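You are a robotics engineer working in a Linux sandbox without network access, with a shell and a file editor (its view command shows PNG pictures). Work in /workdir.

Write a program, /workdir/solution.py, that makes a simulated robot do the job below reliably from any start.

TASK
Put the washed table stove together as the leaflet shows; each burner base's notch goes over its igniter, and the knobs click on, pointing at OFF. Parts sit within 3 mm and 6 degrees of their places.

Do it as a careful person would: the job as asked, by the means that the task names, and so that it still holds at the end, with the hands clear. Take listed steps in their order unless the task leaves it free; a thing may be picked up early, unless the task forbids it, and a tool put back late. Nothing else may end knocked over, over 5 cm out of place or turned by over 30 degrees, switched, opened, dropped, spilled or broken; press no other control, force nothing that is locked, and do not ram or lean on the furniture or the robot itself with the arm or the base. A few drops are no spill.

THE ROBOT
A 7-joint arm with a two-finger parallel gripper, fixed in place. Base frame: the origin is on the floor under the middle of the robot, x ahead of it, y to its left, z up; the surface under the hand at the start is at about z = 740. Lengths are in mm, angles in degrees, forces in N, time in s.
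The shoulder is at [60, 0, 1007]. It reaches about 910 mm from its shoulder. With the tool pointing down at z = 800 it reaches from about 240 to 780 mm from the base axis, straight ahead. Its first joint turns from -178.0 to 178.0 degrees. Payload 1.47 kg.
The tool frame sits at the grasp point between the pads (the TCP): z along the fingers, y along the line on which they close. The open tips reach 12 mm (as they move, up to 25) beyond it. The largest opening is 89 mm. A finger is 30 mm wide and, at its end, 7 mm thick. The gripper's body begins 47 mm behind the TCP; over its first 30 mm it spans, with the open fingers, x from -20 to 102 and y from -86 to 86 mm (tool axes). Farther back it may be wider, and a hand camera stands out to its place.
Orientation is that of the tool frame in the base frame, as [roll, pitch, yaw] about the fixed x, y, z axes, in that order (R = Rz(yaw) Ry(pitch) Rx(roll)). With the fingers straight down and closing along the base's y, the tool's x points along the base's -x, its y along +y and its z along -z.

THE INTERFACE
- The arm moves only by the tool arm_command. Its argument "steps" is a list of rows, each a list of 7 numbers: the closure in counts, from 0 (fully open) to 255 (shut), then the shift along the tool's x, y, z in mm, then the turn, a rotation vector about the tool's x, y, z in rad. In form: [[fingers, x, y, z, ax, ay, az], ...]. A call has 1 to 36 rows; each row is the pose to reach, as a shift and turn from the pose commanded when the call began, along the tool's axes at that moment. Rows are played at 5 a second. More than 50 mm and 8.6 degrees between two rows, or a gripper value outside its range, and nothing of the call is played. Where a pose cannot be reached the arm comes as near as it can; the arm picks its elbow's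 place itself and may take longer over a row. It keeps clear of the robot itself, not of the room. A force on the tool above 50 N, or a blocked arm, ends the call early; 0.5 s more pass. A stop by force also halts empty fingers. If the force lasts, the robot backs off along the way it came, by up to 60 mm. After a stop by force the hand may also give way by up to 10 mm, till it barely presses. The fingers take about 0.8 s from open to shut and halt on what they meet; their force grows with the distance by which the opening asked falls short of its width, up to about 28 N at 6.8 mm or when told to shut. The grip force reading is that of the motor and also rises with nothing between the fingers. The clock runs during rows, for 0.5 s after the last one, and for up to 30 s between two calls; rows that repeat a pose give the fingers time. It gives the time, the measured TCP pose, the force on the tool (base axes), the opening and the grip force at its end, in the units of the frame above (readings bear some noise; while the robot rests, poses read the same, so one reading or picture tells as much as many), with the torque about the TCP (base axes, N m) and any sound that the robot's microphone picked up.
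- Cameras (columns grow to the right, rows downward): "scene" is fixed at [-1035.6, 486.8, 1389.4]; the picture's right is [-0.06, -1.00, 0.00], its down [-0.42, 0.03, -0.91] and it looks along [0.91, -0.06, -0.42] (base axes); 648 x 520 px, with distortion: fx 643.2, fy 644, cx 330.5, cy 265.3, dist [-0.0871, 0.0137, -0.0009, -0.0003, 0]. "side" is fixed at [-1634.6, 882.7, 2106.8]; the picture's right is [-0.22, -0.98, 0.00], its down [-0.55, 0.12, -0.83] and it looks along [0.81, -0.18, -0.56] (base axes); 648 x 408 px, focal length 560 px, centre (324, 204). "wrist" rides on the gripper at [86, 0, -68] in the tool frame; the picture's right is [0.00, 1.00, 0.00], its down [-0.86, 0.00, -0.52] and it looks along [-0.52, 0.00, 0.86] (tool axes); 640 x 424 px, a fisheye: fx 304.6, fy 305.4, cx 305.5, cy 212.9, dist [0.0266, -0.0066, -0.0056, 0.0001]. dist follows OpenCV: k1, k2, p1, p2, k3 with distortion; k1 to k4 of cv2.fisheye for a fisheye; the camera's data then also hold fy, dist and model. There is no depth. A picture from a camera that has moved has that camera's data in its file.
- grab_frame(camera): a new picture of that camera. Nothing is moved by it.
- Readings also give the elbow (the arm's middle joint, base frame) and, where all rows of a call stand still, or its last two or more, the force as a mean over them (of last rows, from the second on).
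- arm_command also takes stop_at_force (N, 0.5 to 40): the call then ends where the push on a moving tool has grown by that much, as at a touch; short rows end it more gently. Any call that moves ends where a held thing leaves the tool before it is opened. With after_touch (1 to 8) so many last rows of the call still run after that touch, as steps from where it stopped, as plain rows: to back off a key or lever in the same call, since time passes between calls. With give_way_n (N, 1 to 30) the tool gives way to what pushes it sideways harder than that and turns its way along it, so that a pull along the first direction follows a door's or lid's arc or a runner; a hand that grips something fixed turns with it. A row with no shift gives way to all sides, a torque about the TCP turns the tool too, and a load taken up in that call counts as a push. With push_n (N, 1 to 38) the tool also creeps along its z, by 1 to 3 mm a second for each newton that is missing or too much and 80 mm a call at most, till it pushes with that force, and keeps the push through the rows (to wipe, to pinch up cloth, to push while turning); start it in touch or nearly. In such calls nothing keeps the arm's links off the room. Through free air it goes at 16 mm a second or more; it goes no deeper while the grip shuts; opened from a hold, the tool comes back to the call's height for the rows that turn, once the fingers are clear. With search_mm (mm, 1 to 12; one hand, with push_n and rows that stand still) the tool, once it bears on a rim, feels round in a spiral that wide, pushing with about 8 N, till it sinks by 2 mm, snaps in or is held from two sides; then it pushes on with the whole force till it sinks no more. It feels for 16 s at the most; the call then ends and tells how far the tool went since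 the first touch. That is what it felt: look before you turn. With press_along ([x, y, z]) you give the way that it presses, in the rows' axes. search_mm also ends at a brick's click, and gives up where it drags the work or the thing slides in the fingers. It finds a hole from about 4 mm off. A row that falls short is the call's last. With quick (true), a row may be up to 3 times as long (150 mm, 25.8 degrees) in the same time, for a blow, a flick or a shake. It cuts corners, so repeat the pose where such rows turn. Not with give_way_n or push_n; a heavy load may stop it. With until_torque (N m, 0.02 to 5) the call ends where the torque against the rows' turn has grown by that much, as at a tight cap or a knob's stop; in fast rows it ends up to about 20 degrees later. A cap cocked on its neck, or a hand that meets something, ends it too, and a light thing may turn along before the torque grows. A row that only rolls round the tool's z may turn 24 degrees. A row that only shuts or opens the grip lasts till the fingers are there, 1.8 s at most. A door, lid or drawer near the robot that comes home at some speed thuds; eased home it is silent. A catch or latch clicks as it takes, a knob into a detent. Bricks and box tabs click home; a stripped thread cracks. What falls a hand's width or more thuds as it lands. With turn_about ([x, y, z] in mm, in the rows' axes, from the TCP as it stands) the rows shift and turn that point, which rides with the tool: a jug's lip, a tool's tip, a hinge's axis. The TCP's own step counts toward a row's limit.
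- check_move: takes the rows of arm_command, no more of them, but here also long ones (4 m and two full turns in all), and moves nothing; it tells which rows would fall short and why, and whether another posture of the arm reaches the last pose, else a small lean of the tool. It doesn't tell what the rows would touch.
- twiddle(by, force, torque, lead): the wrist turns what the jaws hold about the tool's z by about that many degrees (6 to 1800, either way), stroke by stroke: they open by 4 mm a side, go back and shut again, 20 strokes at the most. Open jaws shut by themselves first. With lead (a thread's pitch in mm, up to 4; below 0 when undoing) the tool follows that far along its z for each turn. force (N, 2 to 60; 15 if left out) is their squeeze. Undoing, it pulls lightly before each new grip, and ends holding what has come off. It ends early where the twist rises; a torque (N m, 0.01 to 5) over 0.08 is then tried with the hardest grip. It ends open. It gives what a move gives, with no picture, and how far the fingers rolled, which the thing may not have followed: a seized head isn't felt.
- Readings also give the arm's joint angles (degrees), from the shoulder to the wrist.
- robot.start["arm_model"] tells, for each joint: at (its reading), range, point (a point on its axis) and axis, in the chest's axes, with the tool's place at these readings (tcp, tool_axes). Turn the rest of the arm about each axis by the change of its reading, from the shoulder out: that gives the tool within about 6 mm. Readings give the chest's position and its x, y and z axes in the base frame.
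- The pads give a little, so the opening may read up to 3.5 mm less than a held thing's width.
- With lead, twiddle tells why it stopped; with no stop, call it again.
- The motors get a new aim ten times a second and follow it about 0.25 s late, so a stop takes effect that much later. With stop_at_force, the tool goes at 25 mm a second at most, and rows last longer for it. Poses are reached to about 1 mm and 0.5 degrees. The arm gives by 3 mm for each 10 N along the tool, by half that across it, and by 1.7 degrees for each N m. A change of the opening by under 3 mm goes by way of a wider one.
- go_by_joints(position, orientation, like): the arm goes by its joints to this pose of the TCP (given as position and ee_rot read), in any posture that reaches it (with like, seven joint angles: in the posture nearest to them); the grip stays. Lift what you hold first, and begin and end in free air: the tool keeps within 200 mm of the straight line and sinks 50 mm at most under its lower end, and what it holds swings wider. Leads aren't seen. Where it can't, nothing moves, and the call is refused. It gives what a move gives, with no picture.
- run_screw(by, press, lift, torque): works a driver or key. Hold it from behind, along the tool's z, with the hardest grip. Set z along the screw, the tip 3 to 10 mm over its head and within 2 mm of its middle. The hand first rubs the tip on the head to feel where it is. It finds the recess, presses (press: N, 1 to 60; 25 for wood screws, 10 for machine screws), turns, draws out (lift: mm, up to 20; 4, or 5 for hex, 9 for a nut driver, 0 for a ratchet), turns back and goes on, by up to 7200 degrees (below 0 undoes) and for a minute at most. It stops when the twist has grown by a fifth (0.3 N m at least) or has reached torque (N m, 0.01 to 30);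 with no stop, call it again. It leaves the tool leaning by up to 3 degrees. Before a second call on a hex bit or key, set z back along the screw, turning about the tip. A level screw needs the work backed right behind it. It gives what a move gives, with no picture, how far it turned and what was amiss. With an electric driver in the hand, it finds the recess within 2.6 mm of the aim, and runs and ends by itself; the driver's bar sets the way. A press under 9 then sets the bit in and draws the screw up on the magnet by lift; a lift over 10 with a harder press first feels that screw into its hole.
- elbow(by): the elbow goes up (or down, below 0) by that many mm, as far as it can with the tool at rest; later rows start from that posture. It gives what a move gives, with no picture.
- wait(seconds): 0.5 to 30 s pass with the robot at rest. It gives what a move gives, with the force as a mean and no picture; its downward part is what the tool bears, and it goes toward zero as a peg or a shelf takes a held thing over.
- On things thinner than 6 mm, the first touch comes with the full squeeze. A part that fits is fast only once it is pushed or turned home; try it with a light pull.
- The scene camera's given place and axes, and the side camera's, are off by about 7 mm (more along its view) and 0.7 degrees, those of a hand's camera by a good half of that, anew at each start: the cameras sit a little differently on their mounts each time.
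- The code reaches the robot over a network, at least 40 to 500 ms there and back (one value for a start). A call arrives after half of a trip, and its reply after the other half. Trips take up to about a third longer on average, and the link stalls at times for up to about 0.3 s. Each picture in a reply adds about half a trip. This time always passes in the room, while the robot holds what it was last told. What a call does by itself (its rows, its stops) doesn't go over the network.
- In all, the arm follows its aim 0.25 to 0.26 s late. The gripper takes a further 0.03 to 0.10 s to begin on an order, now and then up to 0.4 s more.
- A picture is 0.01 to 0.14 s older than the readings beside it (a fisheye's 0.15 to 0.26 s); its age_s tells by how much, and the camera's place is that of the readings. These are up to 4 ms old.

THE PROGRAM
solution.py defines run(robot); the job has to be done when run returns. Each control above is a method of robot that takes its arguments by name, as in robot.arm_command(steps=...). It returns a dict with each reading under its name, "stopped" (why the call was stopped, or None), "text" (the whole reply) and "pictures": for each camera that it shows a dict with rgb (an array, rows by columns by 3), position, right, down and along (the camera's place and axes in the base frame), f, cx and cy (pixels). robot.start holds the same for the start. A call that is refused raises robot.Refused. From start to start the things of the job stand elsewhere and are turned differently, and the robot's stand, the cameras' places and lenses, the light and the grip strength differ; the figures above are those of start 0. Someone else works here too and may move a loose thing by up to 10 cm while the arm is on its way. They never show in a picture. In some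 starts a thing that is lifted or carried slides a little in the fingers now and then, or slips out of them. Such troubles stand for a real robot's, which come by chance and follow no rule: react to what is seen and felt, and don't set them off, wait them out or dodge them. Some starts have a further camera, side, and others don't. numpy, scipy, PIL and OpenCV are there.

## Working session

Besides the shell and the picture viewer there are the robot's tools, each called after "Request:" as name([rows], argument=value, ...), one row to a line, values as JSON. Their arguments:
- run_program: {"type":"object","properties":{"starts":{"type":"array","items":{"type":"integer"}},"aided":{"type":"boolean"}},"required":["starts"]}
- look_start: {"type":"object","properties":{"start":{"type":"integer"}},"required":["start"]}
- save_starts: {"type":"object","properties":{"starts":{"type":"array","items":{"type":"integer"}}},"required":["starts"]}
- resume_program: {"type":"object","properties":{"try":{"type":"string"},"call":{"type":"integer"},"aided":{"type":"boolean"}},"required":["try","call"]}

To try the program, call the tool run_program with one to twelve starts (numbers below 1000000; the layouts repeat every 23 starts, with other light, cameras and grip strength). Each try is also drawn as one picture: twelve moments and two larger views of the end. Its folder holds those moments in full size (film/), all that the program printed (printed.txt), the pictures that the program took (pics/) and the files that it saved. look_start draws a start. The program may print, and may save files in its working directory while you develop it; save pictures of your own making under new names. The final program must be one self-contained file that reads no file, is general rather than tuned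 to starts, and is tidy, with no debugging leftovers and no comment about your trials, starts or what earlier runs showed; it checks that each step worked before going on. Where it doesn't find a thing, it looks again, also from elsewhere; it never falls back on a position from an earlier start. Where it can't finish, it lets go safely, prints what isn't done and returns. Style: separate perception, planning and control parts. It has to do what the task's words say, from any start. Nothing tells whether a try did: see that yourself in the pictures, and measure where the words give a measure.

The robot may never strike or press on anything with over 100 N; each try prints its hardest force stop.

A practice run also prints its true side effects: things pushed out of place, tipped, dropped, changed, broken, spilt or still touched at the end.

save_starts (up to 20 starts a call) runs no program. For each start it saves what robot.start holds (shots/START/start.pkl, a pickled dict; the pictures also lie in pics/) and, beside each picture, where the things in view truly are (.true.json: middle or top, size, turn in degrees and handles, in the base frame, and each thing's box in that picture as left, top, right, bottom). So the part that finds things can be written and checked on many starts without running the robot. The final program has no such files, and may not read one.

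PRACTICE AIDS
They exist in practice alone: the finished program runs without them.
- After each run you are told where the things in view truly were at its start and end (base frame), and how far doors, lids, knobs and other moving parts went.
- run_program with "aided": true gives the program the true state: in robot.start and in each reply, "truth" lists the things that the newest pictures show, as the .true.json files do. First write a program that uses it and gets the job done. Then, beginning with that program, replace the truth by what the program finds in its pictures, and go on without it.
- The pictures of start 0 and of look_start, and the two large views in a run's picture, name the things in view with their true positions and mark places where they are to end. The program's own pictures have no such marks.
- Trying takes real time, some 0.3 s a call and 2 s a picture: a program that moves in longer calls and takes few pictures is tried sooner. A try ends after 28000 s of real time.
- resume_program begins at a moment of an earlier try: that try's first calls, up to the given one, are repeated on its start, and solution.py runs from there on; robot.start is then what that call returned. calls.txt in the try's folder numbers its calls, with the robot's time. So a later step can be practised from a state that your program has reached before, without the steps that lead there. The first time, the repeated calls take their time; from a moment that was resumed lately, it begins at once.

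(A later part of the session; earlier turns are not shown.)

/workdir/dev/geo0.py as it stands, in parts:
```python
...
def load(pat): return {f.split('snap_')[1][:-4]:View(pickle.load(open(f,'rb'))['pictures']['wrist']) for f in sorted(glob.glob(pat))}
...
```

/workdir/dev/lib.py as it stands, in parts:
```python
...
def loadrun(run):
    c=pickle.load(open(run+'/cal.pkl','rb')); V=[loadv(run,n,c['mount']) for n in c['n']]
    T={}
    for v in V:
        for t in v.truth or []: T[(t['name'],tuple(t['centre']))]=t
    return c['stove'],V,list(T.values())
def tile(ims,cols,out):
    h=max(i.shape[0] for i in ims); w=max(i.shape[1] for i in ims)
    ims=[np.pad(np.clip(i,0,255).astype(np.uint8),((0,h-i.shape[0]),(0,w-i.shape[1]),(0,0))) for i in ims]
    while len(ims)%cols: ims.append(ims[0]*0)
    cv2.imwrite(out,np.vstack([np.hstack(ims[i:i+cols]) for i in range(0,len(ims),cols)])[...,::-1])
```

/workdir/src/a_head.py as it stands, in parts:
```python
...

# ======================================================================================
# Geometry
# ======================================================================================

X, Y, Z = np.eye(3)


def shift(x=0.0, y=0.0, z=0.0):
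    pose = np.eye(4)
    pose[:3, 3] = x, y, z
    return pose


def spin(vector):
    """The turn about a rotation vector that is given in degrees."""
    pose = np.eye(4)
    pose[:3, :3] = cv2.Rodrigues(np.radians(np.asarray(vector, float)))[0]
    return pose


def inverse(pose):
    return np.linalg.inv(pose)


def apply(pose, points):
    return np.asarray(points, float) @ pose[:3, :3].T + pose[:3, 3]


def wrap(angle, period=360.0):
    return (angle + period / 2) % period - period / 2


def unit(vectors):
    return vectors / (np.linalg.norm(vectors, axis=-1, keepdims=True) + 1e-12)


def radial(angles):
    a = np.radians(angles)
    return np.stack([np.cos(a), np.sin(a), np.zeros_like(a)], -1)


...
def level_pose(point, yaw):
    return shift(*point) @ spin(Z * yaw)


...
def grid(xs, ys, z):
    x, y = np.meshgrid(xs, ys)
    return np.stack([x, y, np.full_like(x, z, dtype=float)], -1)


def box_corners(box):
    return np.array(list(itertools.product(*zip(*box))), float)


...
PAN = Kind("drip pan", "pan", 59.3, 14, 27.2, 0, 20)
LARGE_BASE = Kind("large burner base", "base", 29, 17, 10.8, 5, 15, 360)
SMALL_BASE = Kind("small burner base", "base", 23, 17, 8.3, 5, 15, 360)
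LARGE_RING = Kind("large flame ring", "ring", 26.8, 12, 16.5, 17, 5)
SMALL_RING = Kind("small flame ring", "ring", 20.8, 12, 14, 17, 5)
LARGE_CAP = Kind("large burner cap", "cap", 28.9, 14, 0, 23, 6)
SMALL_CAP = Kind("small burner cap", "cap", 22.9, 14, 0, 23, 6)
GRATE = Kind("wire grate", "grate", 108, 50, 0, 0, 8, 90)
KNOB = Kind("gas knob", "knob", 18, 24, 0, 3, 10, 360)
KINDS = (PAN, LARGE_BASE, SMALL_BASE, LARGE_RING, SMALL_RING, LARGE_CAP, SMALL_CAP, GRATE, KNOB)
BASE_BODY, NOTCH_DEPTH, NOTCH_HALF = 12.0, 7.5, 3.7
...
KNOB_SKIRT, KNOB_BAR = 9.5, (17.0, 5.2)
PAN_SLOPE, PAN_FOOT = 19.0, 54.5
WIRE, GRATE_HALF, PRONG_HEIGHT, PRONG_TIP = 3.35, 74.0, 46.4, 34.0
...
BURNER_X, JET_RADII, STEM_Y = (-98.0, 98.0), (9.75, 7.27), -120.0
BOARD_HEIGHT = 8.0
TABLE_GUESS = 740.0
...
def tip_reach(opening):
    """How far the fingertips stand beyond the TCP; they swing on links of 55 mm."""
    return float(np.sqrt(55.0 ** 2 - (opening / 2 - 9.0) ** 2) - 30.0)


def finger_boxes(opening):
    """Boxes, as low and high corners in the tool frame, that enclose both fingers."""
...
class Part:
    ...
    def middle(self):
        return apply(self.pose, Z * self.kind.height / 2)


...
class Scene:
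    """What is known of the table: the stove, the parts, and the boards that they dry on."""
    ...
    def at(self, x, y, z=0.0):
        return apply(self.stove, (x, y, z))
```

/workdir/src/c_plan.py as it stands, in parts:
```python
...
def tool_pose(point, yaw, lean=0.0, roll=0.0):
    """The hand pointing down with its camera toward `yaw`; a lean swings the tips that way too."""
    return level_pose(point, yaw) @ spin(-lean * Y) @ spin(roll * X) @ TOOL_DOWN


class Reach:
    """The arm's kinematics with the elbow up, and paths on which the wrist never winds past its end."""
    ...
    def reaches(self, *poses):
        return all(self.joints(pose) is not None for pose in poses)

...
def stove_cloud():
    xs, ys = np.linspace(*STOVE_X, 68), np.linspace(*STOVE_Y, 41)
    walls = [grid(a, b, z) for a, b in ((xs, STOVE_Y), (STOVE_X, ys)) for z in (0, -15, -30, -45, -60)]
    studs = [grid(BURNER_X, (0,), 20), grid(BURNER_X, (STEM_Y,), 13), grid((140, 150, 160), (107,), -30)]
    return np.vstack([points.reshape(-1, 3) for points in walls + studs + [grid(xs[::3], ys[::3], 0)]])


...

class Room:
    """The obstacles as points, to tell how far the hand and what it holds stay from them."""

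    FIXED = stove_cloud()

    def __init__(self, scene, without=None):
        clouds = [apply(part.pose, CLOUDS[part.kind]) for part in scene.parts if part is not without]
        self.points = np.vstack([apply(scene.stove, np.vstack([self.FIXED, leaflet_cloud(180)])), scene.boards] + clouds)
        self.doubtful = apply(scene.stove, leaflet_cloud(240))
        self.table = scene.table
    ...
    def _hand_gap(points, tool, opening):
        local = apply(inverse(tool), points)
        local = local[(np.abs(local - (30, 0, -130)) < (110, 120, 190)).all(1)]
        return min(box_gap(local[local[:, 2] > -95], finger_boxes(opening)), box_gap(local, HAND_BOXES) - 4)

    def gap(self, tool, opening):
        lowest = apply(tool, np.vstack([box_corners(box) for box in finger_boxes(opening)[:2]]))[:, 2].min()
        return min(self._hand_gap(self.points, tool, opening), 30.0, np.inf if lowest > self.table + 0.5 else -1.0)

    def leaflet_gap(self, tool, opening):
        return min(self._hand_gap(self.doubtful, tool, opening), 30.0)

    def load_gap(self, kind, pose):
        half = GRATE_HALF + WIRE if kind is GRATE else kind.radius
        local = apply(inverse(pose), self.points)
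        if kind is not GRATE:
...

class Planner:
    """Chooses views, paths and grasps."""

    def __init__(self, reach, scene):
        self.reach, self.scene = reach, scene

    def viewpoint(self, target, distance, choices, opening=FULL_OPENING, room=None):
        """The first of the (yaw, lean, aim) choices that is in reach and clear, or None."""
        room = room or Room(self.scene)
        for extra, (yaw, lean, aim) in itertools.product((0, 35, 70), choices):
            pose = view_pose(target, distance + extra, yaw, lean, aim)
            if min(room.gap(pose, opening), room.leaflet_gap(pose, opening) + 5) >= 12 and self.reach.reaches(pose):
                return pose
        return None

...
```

```bash
cd /workdir && sed -n 95,275p src/b_percept.py
```

```text
    slope = facing(samples, eye)
    angle = np.arctan(-slope)
    far = slope <= 0
    samples[:, :3] = (samples[:, 6:9] * np.where(far, radius - fillet * (1 - np.cos(angle)), radius)[:, None]
                      + Z * np.where(far, top - fillet * (1 - np.sin(angle)), foot)[:, None])
    return samples


def line(start, end, outward, tone, count):
    start, end = np.array(start, float), np.array(end, float)
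    steps = ((np.arange(count) + 0.5) / count)[:, None]
    return edges(start + (end - start) * steps, unit(end - start), outward, tone)


def wire(start, end, eye, count):
    axis = line(start, end, Z, OFF_DARK, count + 2)[1:-1]
    side = unit(np.cross(axis[:, 3:6], eye - axis[:, :3]))
    return np.vstack([edges(axis[:, :3] + way * WIRE, axis[:, 3:6], way, OFF_DARK) for way in (side, -side)])


def placed(samples, pose):
    turned = (samples[:, :9].reshape(-1, 3, 3) @ pose[:3, :3].T).reshape(-1, 9)
    turned[:, :3] += pose[:3, 3]
    return np.hstack([turned, samples[:, 9:]])


def pan_outline(kind, eye):
    outer = circle(kind.radius, kind.height - 0.5, ANY_TONE)
    inner = circle(kind.radius - 1.9, kind.height, ANY_TONE, hole=True)
    return np.vstack([circle(kind.bore, 1.3, ANY_TONE, 64, hole=True), outer, inner])


def base_outline(kind, eye):
    inner, outer = kind.radius - NOTCH_DEPTH, kind.radius - 1
    parts = [circle(kind.radius, BASE_BODY, ANY_TONE, 56, gap=14),
             circle(kind.bore, kind.height - 0.3, ANY_TONE, 32, hole=True),
             line((inner, -2.5, BASE_BODY), (inner, 2.5, BASE_BODY), X, OFF_LIGHT, 4)]
    for side in (-1, 1):
        y = side * NOTCH_HALF
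        parts.append(line((inner + 1, y, BASE_BODY), (outer, y, BASE_BODY), -side * Y, OFF_LIGHT, 7))
    return np.vstack(parts)


def ring_outline(kind, eye):
    outer = circle(kind.radius, kind.height - 0.4, OFF_BRASS)
    inner = circle(kind.bore, kind.height - 0.4, OFF_BRASS, 40, hole=True)
    for samples in (outer, inner):
        samples[facing(samples, eye) > 0.05, 9:] = ANY_TONE
    foot = circle(kind.radius, 0.3, OFF_BRASS)
    return np.vstack([outer, inner, foot[facing(foot, eye) > 0.25]])


def cap_outline(kind, eye):
    return drum(kind.radius, CAP_SPIGOT + 0.3, kind.height - 0.7, 1.5, eye, OFF_DARK, 72)


def knob_outline(kind, eye):
    skirt = drum(kind.radius, 0.4, KNOB_SKIRT, 0.5, eye, OFF_DARK, 64)
    sight = eye - skirt[:, :3]
    hidden = np.zeros(len(skirt), bool)
    for z in np.linspace(KNOB_SKIRT, kind.height, 6):
        crossing = skirt[:, :3] + sight * ((z - skirt[:, 2]) / np.maximum(sight[:, 2], 1.0))[:, None]
        hidden |= (np.abs(crossing[:, :2]) < np.add(KNOB_BAR, 1.2)).all(1)
    top = kind.height + 0.1
    return np.vstack([skirt[~hidden],
                      line((2, 1.7, top), (14, 1.7, top), Y, OFF_LIGHT, 10),
                      line((2, -1.7, top), (14, -1.7, top), -Y, OFF_LIGHT, 10),
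                      line((1, -0.8, top), (1, 0.8, top), -X, OFF_LIGHT, 3),
                      line((15, -0.8, top), (15, 0.8, top), X, OFF_LIGHT, 3)])


def grate_outline(kind, eye):
    return np.vstack([wire(a, b, eye, count) for (a, b), count in zip(GRATE_WIRES, itertools.cycle((12, 0, 0, 6)))
                      if count])


OUTLINES = {"pan": pan_outline, "base": base_outline, "ring": ring_outline, "cap": cap_outline,
            "knob": knob_outline, "grate": grate_outline}


def outline_of(kind):
    return lambda eye: OUTLINES[kind.family](kind, eye)


def burner_outline(side, eye, pedestal=True):
    at = shift(BURNER_X[side])
    eye = eye - at[:3, 3]
    parts = [drum(JET_RADII[side], 5.2, 19.3, 1.5, eye, OFF_STUD, 32)]
    if pedestal:
        parts.append(drum(26.55, 0.4, 4.6, 1.2, eye, ANY_TONE, 32))
    return placed(np.vstack(parts), at)


def stem_outline(side, eye):
    at = shift(BURNER_X[side], STEM_Y)
    eye = eye - at[:3, 3]
    collar = drum(7.4, 0.0, 3.2, 0.8, eye, ANY_TONE, 16)
    return placed(np.vstack([drum(2.8, 3.0, 12.8, 0.8, eye, OFF_STUD, 16), collar[facing(collar, eye) > -0.15]]), at)


def bare_stove_outline(eye):
    return np.vstack([outline(side, eye) for side in (0, 1) for outline in (burner_outline, stem_outline)])


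def match_edges(view, samples, reach):
    """Looks for each sample's edge along its normal in the picture, up to `reach` pixels off.

    Gives the pixel offsets, how these change as the points move, and which were seen and found."""
    points = samples[:, :3]
    pixels = view.project(points)
    slopes = np.stack([view.project(points + 0.1 * axis) - pixels for axis in (X, Y, Z)], -1) / 0.1
    tangents = unit(np.einsum("nij,nj->ni", slopes, samples[:, 3:6]))
    normals = tangents[:, ::-1] * (-1, 1)
    gains = np.einsum("ni,nij->nj", normals, slopes)
    signs = np.where((gains * samples[:, 6:9]).sum(1) < 0, -1.0, 1.0)[:, None]
    normals, gains = normals * signs, gains * signs

    steps = np.arange(-reach - 1.25, reach + 1.26, 0.25)
    track = pixels[:, None] + normals[:, None] * steps[:, None]
    profile = sum(view.colours(track + tangents[:, None] * along, smooth=cv2.INTER_CUBIC) for along in (-0.8, 0, 0.8)) / 3
    change = profile[:, 6:] - profile[:, :-6]
    tones = samples[:, 9:]
    strength = np.where(tones.any(1)[:, None], np.einsum("nsc,nc->ns", change, tones), np.linalg.norm(change, axis=2))
    before, here, after = strength[:, :-2], strength[:, 1:-1], strength[:, 2:]
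    steps = steps[4:-4]
    merit = np.sqrt(np.maximum(here, 0)) * ((here >= before) & (here > after) & (here > 9)) * np.exp(-0.7 * (steps / reach) ** 2)
    rows, best = np.arange(len(points)), merit.argmax(1)
    a, b, c = before[rows, best], here[rows, best], after[rows, best]
    offsets = steps[best] + 0.25 * np.clip(0.5 * (a - c) / np.minimum(a - 2 * b + c, -1e-6), -1, 1)
    seen = view.shows(pixels)
    return offsets, gains, seen, seen & (merit[rows, best] > 0)


def twist_rows(points, gains, frame):
    """How the offsets change with a shift along, and a turn about, the axes of a frame."""
    return np.hstack([gains @ frame[:3, :3], np.radians(np.cross(points - frame[:3, 3], gains) @ frame[:3, :3])])


def twist(vector):
    return shift(*vector[:3]) @ spin(vector[3:])


@dataclass
class Fit:
    pose: np.ndarray
    support: float      # share of the outline in sight that lies on edges, in the worst view
    seen: float         # share of the outline that is in sight, in the best view


EDGE_NOISE = 0.7
COARSE, FINE = (7, 5, 3.5, 2.5, 1.8, 1.5), (3, 2, 1.5, 1.5)


def fit_outline(outline, start, views, spread, reaches=COARSE, frame=None, mount_spread=None):
    """Fits a pose to the edges in some views.

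    `spread` tells how far it may be from `start`, as a shift along and a turn about the axes of
    `frame`. With `mount_spread` the camera's mount is corrected in the same fit."""
    frame = start if frame is None else frame
    inside = inverse(frame) @ start
    spread = np.array(tuple(spread) + tuple(mount_spread or ()), float)
    state = np.zeros(len(spread))
    pose, mount = start, views[0].mount.copy()

    def measure(view, reach):
        samples = placed(outline(apply(inverse(pose), view.eye)), pose)
        return (samples[:, :3],) + match_edges(view, samples, reach)

    for reach in reaches:
        rows, targets = [], []
        for view in views:
            points, offsets, gains, _, found = measure(view, reach)
            block = twist_rows(points, gains, frame @ shift(*state[:3]))
            if mount_spread:
                block = np.hstack([block, -twist_rows(points, gains, view.camera)])
            rows.append(block[found])
            targets.append(offsets[found])
        rows, targets = np.vstack(rows), np.concatenate(targets)
        step = np.zeros(len(spread))
        for scale in (0.7 * reach, 0.45 * reach, 0.3 * reach, 0.3 * reach):
            weights = 1 / (1 + ((targets - rows @ step) / scale) ** 2) ** 1.5 / max(EDGE_NOISE, 0.4 * reach) ** 2
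```

```bash
cd /workdir && for f in dev/build.sh dev/hook.py dev/lib.py dev/x_survey.py dev/t3.py tab.py; do echo "--- $f"; cat $f; done; ls runs; ls runs/009_start*/ | head -40; cat shots/0/pics/000_scene.true.json | head -c 3500
```

```text
--- dev/build.sh
#!/bin/bash
# usage: build.sh [extra files appended for practice]
cd /workdir; cat src/[a-z]_*.py "$@" > solution.py; python3 -c "import ast;ast.parse(open('/workdir/solution.py').read())"; wc -l solution.py
--- dev/hook.py

import pickle as _pk, time as _tm
np.set_printoptions(suppress=True,linewidth=200,precision=2)
_N=[0]; _TRUTH=[None]
_look=Arm.look
def _dlook(self):
    r=self.robot.grab_frame(camera="wrist"); pic=r["pictures"]["wrist"]; _TRUTH[0]=r.get('truth')
    v=View(pic,self.tool,self.opening,self.mount); v.n=_N[0]
    _pk.dump(dict(pic=pic,tool=self.tool,opening=self.opening,mount=self.mount.copy(),truth=r.get('truth')),open('v%03d.pkl'%_N[0],'wb')); _N[0]+=1
    return v
Arm.look=_dlook
--- dev/lib.py
import sys,os; sys.path.insert(0,'/workdir'); os.environ['OMP_NUM_THREADS']='1'
import glob,pickle,time,importlib.util
_src=''.join(open(f).read() for f in sorted(glob.glob('/workdir/src/[a-z]_*.py')))
open('/tmp/sol_lib.py','w').write(_src) if not os.path.exists('/tmp/sol_lib.py') or open('/tmp/sol_lib.py').read()!=_src else None
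sys.path.insert(0,'/tmp')
from sol_lib import *
np.set_printoptions(suppress=True,linewidth=200,precision=2)
def loadv(run,n,mount=None):
    d=pickle.load(open(f'{run}/v{n:03d}.pkl','rb')); v=View(d['pic'],d['tool'],d['opening'],d['mount'] if mount is None else mount); v.truth=d['truth']; v.n=n; v.extra=d; return v
def loadrun(run):
    c=pickle.load(open(run+'/cal.pkl','rb')); V=[loadv(run,n,c['mount']) for n in c['n']]
    T={}
    for v in V:
        for t in v.truth or []: T[(t['name'],tuple(t['centre']))]=t
    return c['stove'],V,list(T.values())
def tile(ims,cols,out):
    h=max(i.shape[0] for i in ims); w=max(i.shape[1] for i in ims)
    ims=[np.pad(np.clip(i,0,255).astype(np.uint8),((0,h-i.shape[0]),(0,w-i.shape[1]),(0,0))) for i in ims]
    while len(ims)%cols: ims.append(ims[0]*0)
    cv2.imwrite(out,np.vstack([np.hstack(ims[i:i+cols]) for i in range(0,len(ims),cols)])[...,::-1])
--- dev/x_survey.py
def run(robot):
    j=Job(robot); fit,views=j.begin()
    _pk.dump(dict(stove=j.scene.stove,mount=j.arm.mount,n=[v.n for v in views]),open('cal.pkl','wb'))
    print('cal',apply(fit.pose,(0,-19.5,0)),round(bearing(fit.pose[:3,0]),2),round(fit.support,2),j.arm.mount[:3,3],turn_vector(j.arm.mount),len(views),_N[0])
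--- dev/t3.py
from lib import *
for run in sorted(glob.glob('/workdir/runs/00[89]_*'))[int(sys.argv[1])::2]:
    st,V,T=loadrun(run); sc=Scene(st,white_balance(st,V[:6])); t=time.time()
    per=[parts_in_view(sc,v) for v in V[-5:]]; P=distinct(sum(per,[])); out=[]; used=set()
    for tr in T:
        if tr['name'] not in [k.name for k in KINDS]: continue
        c=[p for p in P if p.kind.name==tr['name'] and np.linalg.norm(p.middle[:2]-tr['centre'][:2])<15]
        if not c: out.append('MISS %s %s'%(tr['name'],apply(inverse(st),tr['centre']).round())); continue
        p=c[0]; used.add(id(p)); d=p.middle-tr['centre']
        dy=wrap(tilt_and_yaw(p.pose)[1]-tr['yaw']+{'base':90,'knob':-90,'grate':0}.get(p.kind.family,0),p.kind.period or 1)
        if np.abs(d).max()>5 or abs(dy)>5 or p.support<.75 or abs(tilt_of(p.pose)-tr['tilt'])>9: out.append('%s s%.2f d%s y%.0f t%.0f/%d'%(p.kind.name,p.support,d.round(),dy,tilt_of(p.pose),tr['tilt']))
    out+=['FALSE %s %.2f %s'%(p.kind.name,p.support,apply(inverse(st),p.middle).round()) for p in P if id(p) not in used]
    print(run[-8:],sc.white,'%.0fs'%(time.time()-t),'; '.join(out))
--- tab.py
import json,pickle,numpy as np,cv2,glob
ims=[];ws=[]
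for s in range(23):
  T={}
  for f in glob.glob(f'shots/{s}/pics/*.true.json'):
    for t in json.load(open(f))['things']: T[(t['name'],tuple(t['centre']))]=t
  st=[t for t in T.values() if t['name']=='table stove'][0]
  S=pickle.load(open(f'shots/{s}/start.pkl','rb'))
  print('==',s,'stove',st['centre'],st['size'],st['yaw'],st['foot_top_z'],'tcp',S['position'],S['ee_rot'],list(S['pictures']), S['chest position'], S['joint angles'])
  a=np.radians(st['yaw']);R=np.array([[np.cos(a),np.sin(a)],[-np.sin(a),np.cos(a)]])
  out=[]
  for t in T.values():
    if t is st: continue
    p=R@(np.array(t['centre'][:2])-st['centre'][:2])
    out.append('%s(%d,%d,z%d,y%d,t%d,r%d)'%(t['name'].replace('burner ','').replace('large','L').replace('small','S'),p[0],p[1],t['foot_top_z'][0],(t['yaw']-st['yaw']+180)%360-180,t['tilt'],np.hypot(*t['centre'][:2])))
  print('   ',' '.join(out))
  ims.append(cv2.resize(S['pictures']['scene']['rgb'][...,::-1],(486,390),interpolation=cv2.INTER_AREA))
  ws.append(cv2.resize(S['pictures']['wrist']['rgb'][...,::-1],(480,318),interpolation=cv2.INTER_AREA))
for n,L in (('scenes',ims),('wrists',ws)):
  L.append(L[0]*0)
  for h in range(2):
    cv2.imwrite(f'pics/{n}{h}.png',np.vstack([np.hstack(L[h*12+r*4:h*12+r*4+4]) for r in range(3)]))
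002_start1
004_start10
005_start10
006_start10
007_start10
008_start0
008_start2
008_start8
008_start9
009_start27
009_start30
009_start34
009_start36
009_start37
009_start38
009_start43
009_start45
runs/009_start27/:
cal.pkl
calls.txt
film
film.png
pics
printed.txt
solution.py
v000.pkl
v001.pkl
v002.pkl
v003.pkl
v004.pkl
v005.pkl
v006.pkl
v007.pkl
v008.pkl
v009.pkl
v010.pkl
v011.pkl

runs/009_start30/:
cal.pkl
calls.txt
film
film.png
pics
printed.txt
solution.py
v000.pkl
v001.pkl
v002.pkl
v003.pkl
v004.pkl
v005.pkl
v006.pkl
v007.pkl
v008.pkl
v009.pkl
v010.pkl
{"time_s": 0.0, "things": [{"name": "table stove", "centre": [297.0, 466.0, 783.0], "size": [400.0, 253.0, 86.0], "yaw": -45.0, "tilt": 0, "foot_top_z": [740.0, 826.0], "box": [200, 218, 394, 322]}, {"name": "drip pan", "centre": [-122.0, 671.0, 755.0], "size": [119.0, 116.0, 14.0], "yaw": -167.0, "tilt": 0, "foot_top_z": [748.0, 762.0], "box": [149, 357, 220, 403]}, {"name": "large burner base", "centre": [22.0, 627.0, 756.0], "size": [57.0, 57.0, 17.0], "yaw": -156.0, "tilt": 0, "foot_top_z": [748.0, 765.0], "box": [203, 326, 234, 347]}, {"name": "large flame ring", "centre": [136.0, 667.0, 754.0], "size": [54.0, 54.0, 12.0], "yaw": -44.0, "tilt": 0, "foot_top_z": [748.0, 760.0], "box": [190, 299, 217, 316]}, {"name": "large burner cap", "centre": [195.0, 727.0, 755.0], "size": [58.0, 58.0, 14.0], "yaw": -44.0, "tilt": 0, "foot_top_z": [748.0, 762.0], "box": [164, 286, 192, 302]}, {"name": "wire grate", "centre": [60.0, 792.0, 773.0], "size": [155.0, 155.0, 50.0], "yaw": -44.0, "tilt": 0, "foot_top_z": [748.0, 797.0], "box": [82, 289, 189, 359]}, {"name": "drip pan", "centre": [494.0, 127.0, 755.0], "size": [119.0, 116.0, 14.0], "yaw": 51.0, "tilt": 0, "foot_top_z": [748.0, 762.0], "box": [405, 224, 450, 246]}, {"name":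 "small burner base", "centre": [447.0, 244.0, 756.0], "size": [45.0, 45.0, 17.0], "yaw": -22.0, "tilt": 0, "foot_top_z": [748.0, 765.0]}, {"name": "small flame ring", "centre": [656.0, 383.0, 746.0], "size": [42.0, 42.0, 12.0], "yaw": -93.0, "tilt": 0, "foot_top_z": [740.0, 752.0], "box": [318, 214, 333, 220]}, {"name": "small burner cap", "centre": [528.0, 283.0, 755.0], "size": [46.0, 46.0, 14.0], "yaw": -135.0, "tilt": 0, "foot_top_z": [748.0, 762.0], "box": [358, 226, 375, 233]}, {"name": "wire grate", "centre": [632.0, 223.0, 773.0], "size": [155.0, 155.0, 50.0], "yaw": -47.0, "tilt": 0, "foot_top_z": [748.0, 797.0], "box": [347, 194, 420, 233]}, {"name": "gas knob", "centre": [78.0, 446.0, 752.0], "size": [36.0, 35.0, 24.0], "yaw": -161.0, "tilt": 0, "foot_top_z": [740.0, 764.0], "box": [303, 311, 321, 328]}, {"name": "gas knob", "centre": [388.0, 189.0, 760.0], "size": [36.0, 35.0, 24.0], "yaw": -77.0, "tilt": 0, "foot_top_z": [748.0, 772.0], "box": [403, 243, 418, 258]}, {"name": "small burner board", "centre": [545.0, 204.0, 744.0], "size": [262.0, 322.0, 8.0], "yaw": -47.0, "tilt": 0, "foot_top_z": [740.0, 748.0], "box": [337, 207, 470, 265]}]}
```

View /workdir/start0/pics/000_wrist.png

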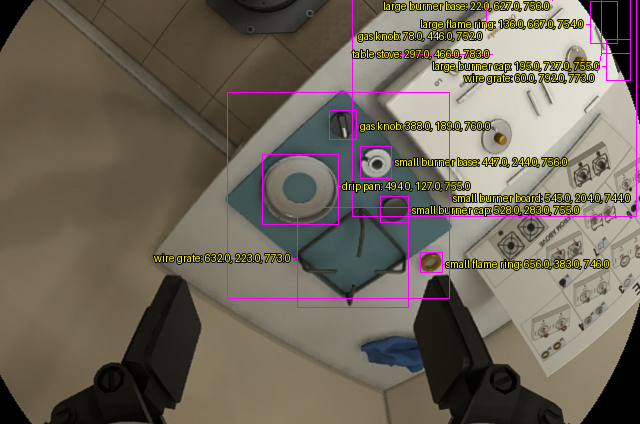

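```bash
cd /workdir && ls -t pics | head -40; cat > dev/t4.py <<'EOF'
from lib import *
run='/workdir/runs/008_start0'
st,V,T=loadrun(run)
tile([v.image for v in (V[0],V[2],V[6],V[7],V[8],V[9])],2,'/workdir/pics/refresh.png')
EOF
cd dev && python3 t4.py
```

```text
m.png
m2.png
m3.png
wrists1.png
wrists0.png
scenes1.png
scenes0.png
```

View /workdir/pics/refresh.png

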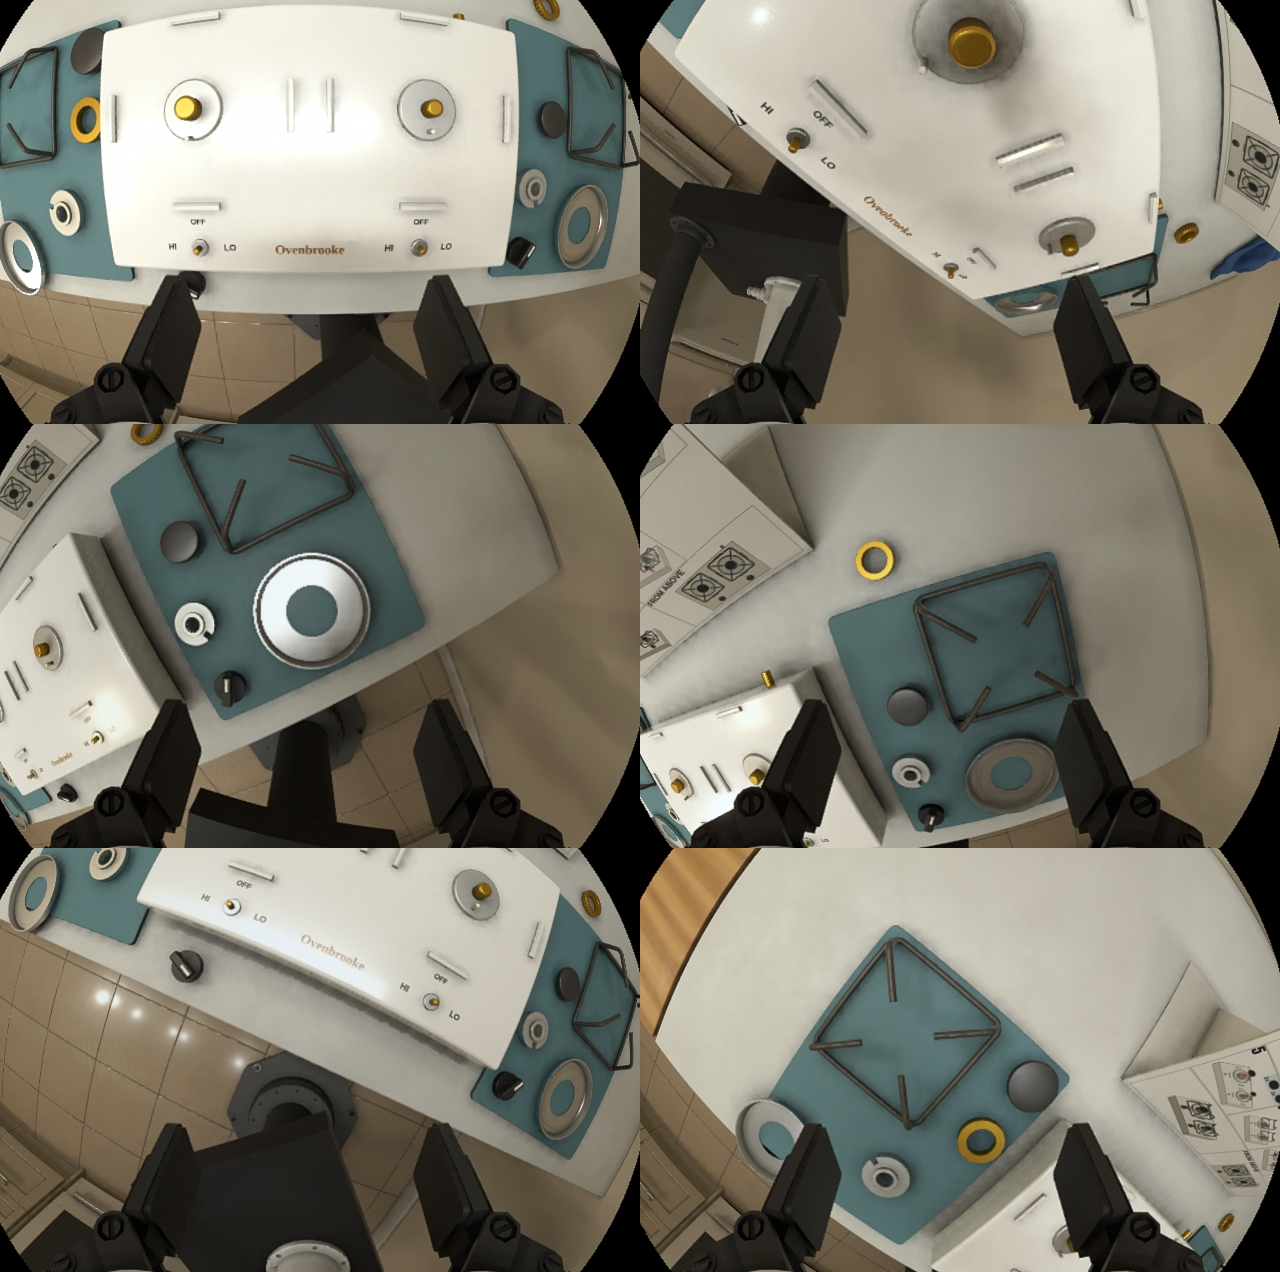

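```bash
cd /workdir && python3 - <<'EOF'
import re
p='src/c_plan.py'; s=open(p).read()
s=s.replace('''    return np.vstack([points.reshape(-1, 3) for points in walls + studs + [grid(xs[::3], ys[::3], 0)]])
''','''    along = np.linspace(-22, 22, 8)
    ribs = [grid(x + a, b, RIB_HEIGHT) for x in BURNER_X for a, b in ((along, RIB_FACES), (RIB_FACES, along))]
    return np.vstack([points.reshape(-1, 3) for points in walls + studs + ribs + [grid(xs[::3], ys[::3], 0)]])
''')
old=s[s.index('    def gap(self, tool, opening):'):s.index('    def leaflet_gap')]
new='''    def gap(self, tool, opening):
        if lowest_tip(tool, opening) < self.table + 0.3:
            return -1.0
        return min(self._hand_gap(self.points, tool, opening), 30.0)

    def side_gap(self, tool, opening):
        """The gap to what stands higher than the fingertips."""
        return min(self._hand_gap(self.points[self.points[:, 2] > lowest_tip(tool, opening)], tool, opening), 30.0)

'''
s=s.replace(old,new)
s=s.replace('''class Room:
''','''def lowest_tip(tool, opening):
    return apply(tool, np.vstack([box_corners(box) for box in finger_boxes(opening)[:2]]))[:, 2].min()


class Room:
''')
s=s.replace('''class Planner:
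    """Chooses views, paths and grasps."""
''','''# ======================================================================================
# Planning: grasps, views and paths
# ======================================================================================


@dataclass(eq=False)
class Grasp:
    hand: np.ndarray    # the tool's pose in the part's frame
    width: float        # of the part between the pads
    play: float         # how much wider the fingers come and go
    cost: float

    @property
    def opening(self):
        return self.width + self.play


def pad_on(point, yaw, lean, roll, width, depth, along=0.0):
    """The tool pose that has a point between the pads, `depth` from their ends."""
    return tool_pose(point, yaw, lean, roll) @ shift(x=-along, z=depth - tip_reach(width))


def upright_grasps(width, low, high, yaws, plays, cost=0.0):
    """Grasps on two opposite sides of a part, with the pads reaching from its height `low` up."""
    for yaw, lean, play in itertools.product(yaws, (0, 10, -10, 20, -20, 28), plays):
        along, slant = -np.clip(lean / 3, -6, 6), np.radians(abs(lean))
        depth = ((high - low) / 2 - (15 - abs(along)) * np.sin(slant)) / np.cos(slant)
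        hand = pad_on(Z * (low + high) / 2, yaw, lean, 0, width, depth, along)
        yield Grasp(hand, width, play, cost + 0.08 * abs(lean) + 0.1 * (plays[0] - play))


def grasps_for(kind):
    yaws = np.arange(0, 360, 10.0)
    if kind is PAN:
        return [Grasp(pad_on(radial(yaw) * PAN_PINCH + 10 * Z, yaw + 90 * way, lean, way * PAN_SLOPE, 3, 4.5 - abs(lean) / 4),
                      3, 9, 0.2 * abs(lean))
                for yaw, way, lean in itertools.product(yaws, (1, -1), (0, 8, -8))]
    if kind is GRATE:
        return [Grasp(pad_on(radial(yaw) * 52 + PRONG_HEIGHT * Z, yaw + turn, lean, roll, 2 * WIRE, 11), 2 * WIRE, 16,
                      0.06 * np.hypot(lean, roll) + (turn == 0))
                for yaw, turn, lean, roll in itertools.product((45, 135, 225, 315), (180, 0), *[(0, 10, -10, 20, -20)] * 2)]
    low, high = {"base": (2, BASE_BODY), "ring": (2, kind.height), "cap": (4, kind.height), "knob": (1.5, KNOB_SKIRT)}[kind.family]
    grasps = list(upright_grasps(2 * kind.radius, low, high, yaws, (14, 8)))
    if kind.family == "base":
        for grasp in grasps:
            grasp.cost += 2 * grasp.hand[0, 1] ** 4
    if kind is KNOB:
        for grasp in grasps:
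            grasp.cost += 2.5
        grasps += upright_grasps(2 * KNOB_BAR[1], KNOB_SKIRT + 1.5, kind.height, (0, 180), (14,))
    return grasps


def seat_of(scene, kind, side):
    """Where a part is to end: on the one below it, with its notch to the front or its pointer to OFF."""
    point = scene.at(BURNER_X[side], STEM_Y if kind is KNOB else 0, kind.seat)
    for part in scene.parts:
        if part.side == side and (part.kind.family, kind.family) in (("base", "ring"), ("ring", "cap")):
            point[:2] = part.middle[:2]
    return level_pose(point, scene.back + (180 if kind.family == "base" else 0))


def raised(pose, height):
    return shift(z=height) @ pose


def backed(tool, distance):
    return tool @ shift(z=-distance)


class Planner:
    """Chooses grasps, views and paths."""

    APPROACH = 40.0
''')
s=s.replace('''    def viewpoint(self, target''','''    def _hand_cost(self, room, tool, grasp, rise):
        """How awkward it is to have the hand there, and to get to it; infinite if it can't be."""
        wind = abs(self.reach.wind(tool))
        if wind > 160 or min(room.gap(tool, grasp.width), room.gap(tool, grasp.opening)) < 0.3:
            return np.inf
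        gap = min(room.side_gap(backed(tool, back), grasp.opening) for back in (0, 15, self.APPROACH))
        if gap < 1 or not self.reach.reaches(tool, backed(tool, self.APPROACH), raised(tool, rise)):
            return np.inf
        return 0.6 * max(0, 9 - gap) + 0.1 * max(0, 15 - room.leaflet_gap(tool, grasp.opening)) + (wind / 120) ** 2

    def landing(self, kind, seat, grasp, hand, room):
        """The cheapest of the seat's equal turns for a part that is held so, and its cost."""
        step = kind.period or 15
        seats = sorted((seat @ spin(Z * turn) for turn in np.arange(0, 360, step)), key=lambda pose: abs(self.reach.wind(pose @ hand)))
        best = np.inf, None
        for pose in seats:
            if (self.reach.wind(pose @ hand) / 120) ** 2 < best[0] - 0.05:
                best = min(best, (self._hand_cost(room, pose @ hand, grasp, 60), pose), key=lambda pair: pair[0])
        return best

    def grasp(self, part, seat):
        """The best grasp with which a part can be both taken and set on its seat, or None."""
        room = Room(self.scene, without=part)
        rise = max(30.0, self.scene.top + 20 - part.pose[2, 3])

        def least(grasp):
            return grasp.cost + (self.reach.wind(part.pose @ grasp.hand) / 120) ** 2

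        best = np.inf, None
        for grasp in sorted(grasps_for(part.kind), key=least):
            if least(grasp) >= best[0]:
                break
            cost = grasp.cost + self._hand_cost(room, part.pose @ grasp.hand, grasp, rise)
            if cost < best[0] - 0.05:
                cost += self.landing(part.kind, seat, grasp, grasp.hand, room)[0]
                best = min(best, (cost, grasp), key=lambda pair: pair[0])
        return best[1]

    def viewpoint(self, target''')
open(p,'w').write(s)
p='src/a_head.py'; s=open(p).read()
s=s.replace("PAN_SLOPE, PAN_FOOT = 19.0, 54.5","PAN_SLOPE, PAN_FOOT, PAN_PINCH = 19.0, 54.5, 56.3")
s=s.replace("BOARD_HEIGHT = 8.0","RIB_FACES, RIB_HEIGHT = np.array([-84.0, -78.0, 78.0, 84.0]), 5.0\nBOARD_HEIGHT = 8.0")
open(p,'w').write(s)
EOF
cat > dev/t5.py <<'EOF'
from lib import *
import json
# plan grasps on the true layouts of all 23 starts (tilt direction unknown -> level)
def truth(s):
    T={}
    for f in glob.glob(f'/workdir/shots/{s}/pics/*.true.json'):
        for t in json.load(open(f))['things']: T[(t['name'],tuple(t['centre']))]=t
    return list(T.values())
K={k.name:k for k in KINDS}
STEPS=[(PAN,0),(PAN,1),(LARGE_BASE,0),(SMALL_BASE,1),(LARGE_RING,0),(SMALL_RING,1),(LARGE_CAP,0),(SMALL_CAP,1),(GRATE,0),(GRATE,1),(KNOB,0),(KNOB,1)]
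for s in range(int(sys.argv[1]),23,2):
    T=truth(s); st=[t for t in T if t['name']=='table stove'][0]
    S=pickle.load(open(f'/workdir/shots/{s}/start.pkl','rb'))
    sc=Scene(level_pose((*st['centre'][:2],806),st['yaw'])@shift(y=19.5))
    for t in T:
        if t['name'] in K:
            k=K[t['name']]; sc.parts.append(Part(k,level_pose((*t['centre'][:2],max(740,t['centre'][2]-k.height/2)),t['yaw']+{'base':-90,'knob':90}.get(k.family,0))))
    P=Planner(Reach(S),sc); out=[]; t0=time.time()
    for k,side in STEPS:
        c=sorted([p for p in sc.parts if p.kind is k and p.side is None],key=lambda p:apply(inverse(sc.stove),p.middle)[0])
        if not c: out.append('-'); continue
        p=c[0]; seat=seat_of(sc,k,side); g=P.grasp(p,seat)
        if g is None: out.append('NONE:'+k.name); p.side=side;p.pose=seat; continue
        room=Room(sc,p); c1=P._hand_cost(room,p.pose@g.hand,g,60); c2,land=P.landing(k,seat,g,g.hand,room)
        out.append('%s%.0f/%.0f/%.0f'%(k.family[0],g.cost,c1,c2)); p.side=side;p.pose=land
    print(s,'%.0fs'%(time.time()-t0),' '.join(out))
EOF
cd dev; python3 t5.py 0 > /tmp/a.txt & sleep 1; cd /workdir/dev; python3 t5.py 1 > /tmp/b.txt; wait; cat /tmp/a.txt /tmp/b.txt
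```

```text
0 9s p0/0/0 p0/0/0 b0/0/1 b1/0/0 r0/0/0 r0/1/0 c1/0/0 c0/0/0 g1/0/0 g0/0/0 k3/0/0 k0/0/0
2 12s p0/0/0 p0/0/0 b0/0/0 b0/1/0 r0/0/0 r1/3/0 c1/0/0 c0/1/0 g1/0/0 g0/0/0 k0/0/1 k0/1/0
4 8s p0/0/0 p0/0/0 b1/0/1 b0/1/0 r0/0/0 r0/2/0 c1/0/0 c0/0/0 g1/0/0 g0/0/0 k0/1/0 k0/0/0
6 6s p0/0/0 p0/0/0 b1/1/0 b1/1/0 r0/0/0 r0/0/0 c0/1/0 c0/0/0 g0/0/0 g0/0/0 k0/2/0 k1/0/0
8 11s p0/0/0 p0/0/0 b1/1/0 b2/1/0 r0/2/0 r0/0/0 c0/0/0 c1/0/0 g0/0/0 g1/0/0 k2/1/1 k2/0/0
10 8s p0/0/0 p0/0/0 b0/1/0 b0/0/0 r0/0/0 r0/2/0 c0/0/0 c2/3/0 g0/0/0 g1/0/0 k0/0/0 k0/0/0
12 5s p0/0/0 p0/0/0 b1/0/0 b0/0/0 r0/0/0 r0/0/0 c0/1/0 c0/0/0 g0/0/0 g0/0/0 k2/0/0 k0/1/0
14 5s p0/0/0 p0/0/0 b1/1/0 b0/0/0 r0/0/0 r0/0/0 c1/0/0 c0/0/0 g0/0/0 g1/0/0 k0/0/0 k0/2/0
16 6s p0/0/0 p0/0/0 b1/4/0 b1/0/0 r0/0/0 r0/0/0 c0/0/0 c0/0/0 g0/0/0 g0/0/0 k0/1/0 k0/0/0
18 11s p0/0/0 p0/0/0 b1/0/1 b0/1/0 r0/0/0 r1/2/0 c0/0/0 c0/0/0 g1/0/0 g0/0/0 k0/1/0 k3/2/0
20 12s p0/0/0 p0/0/0 b0/0/2 b0/0/0 r0/0/0 r0/0/0 c0/0/0 c2/3/0 g0/0/0 g0/0/0 k3/0/0 k0/1/0
22 11s p0/0/0 p0/0/0 b0/0/1 b0/1/0 r0/0/0 r0/0/0 c0/0/0 c0/1/0 g1/0/0 g0/0/0 k0/0/0 k3/2/1
1 18s p0/0/0 p0/0/0 b1/0/1 b1/0/0 r0/0/0 r0/0/0 c0/0/0 c2/1/0 g0/0/0 g0/0/0 k0/1/0 k2/4/0
3 7s p0/0/0 p0/0/0 b1/0/1 b1/0/0 r0/0/0 r0/0/0 c1/0/0 c0/0/0 g1/0/0 g0/0/0 k0/1/0 k0/0/0
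5 8s p0/0/0 p0/0/0 b0/0/1 b0/1/0 r0/0/0 r0/4/0 c0/0/0 c0/0/0 g0/0/0 g0/0/0 k0/1/0 k0/0/0
7 7s p0/0/0 p0/0/0 b1/0/1 b0/0/0 r0/0/0 r1/0/0 c1/0/0 c0/0/0 g1/0/0 g0/0/0 k0/0/0 k0/1/0
9 11s p0/0/0 p0/0/0 b1/0/1 b1/1/0 r0/0/0 r1/2/0 c0/0/0 c0/0/0 g0/0/0 g0/0/0 k2/1/0 k0/0/0
11 12s p0/0/0 p0/0/0 b1/0/1 b0/1/0 r0/0/0 r0/4/0 c1/0/0 c1/3/0 g1/0/0 g0/0/0 k0/0/0 k0/1/0
13 7s p0/0/0 p0/0/0 b1/0/1 b1/0/0 r0/0/0 r0/0/0 c0/0/0 c0/0/0 g0/0/0 g0/0/0 k0/1/0 k2/4/0
15 6s p0/0/0 p0/0/0 b1/0/1 b0/1/0 r0/0/0 r0/0/0 c0/0/0 c0/0/0 g0/0/0 g0/0/0 k0/0/0 k0/1/0
17 8s p0/0/0 p0/0/0 b0/0/0 b0/1/0 r0/0/0 r0/0/0 c1/0/0 c0/0/0 g1/0/0 g0/0/0 k0/0/0 k2/1/1
19 10s p0/0/0 p0/0/0 b0/0/1 b0/0/0 r0/0/0 r2/1/0 c0/0/0 c0/0/0 g0/0/0 g0/0/0 k0/0/0 k0/2/0
21 12s p0/0/0 p0/0/0 b1/0/1 b1/0/0 r0/0/0 r0/0/0 c2/1/0 c0/0/0 g1/0/0 g1/0/0 k2/0/0 k0/0/0
```

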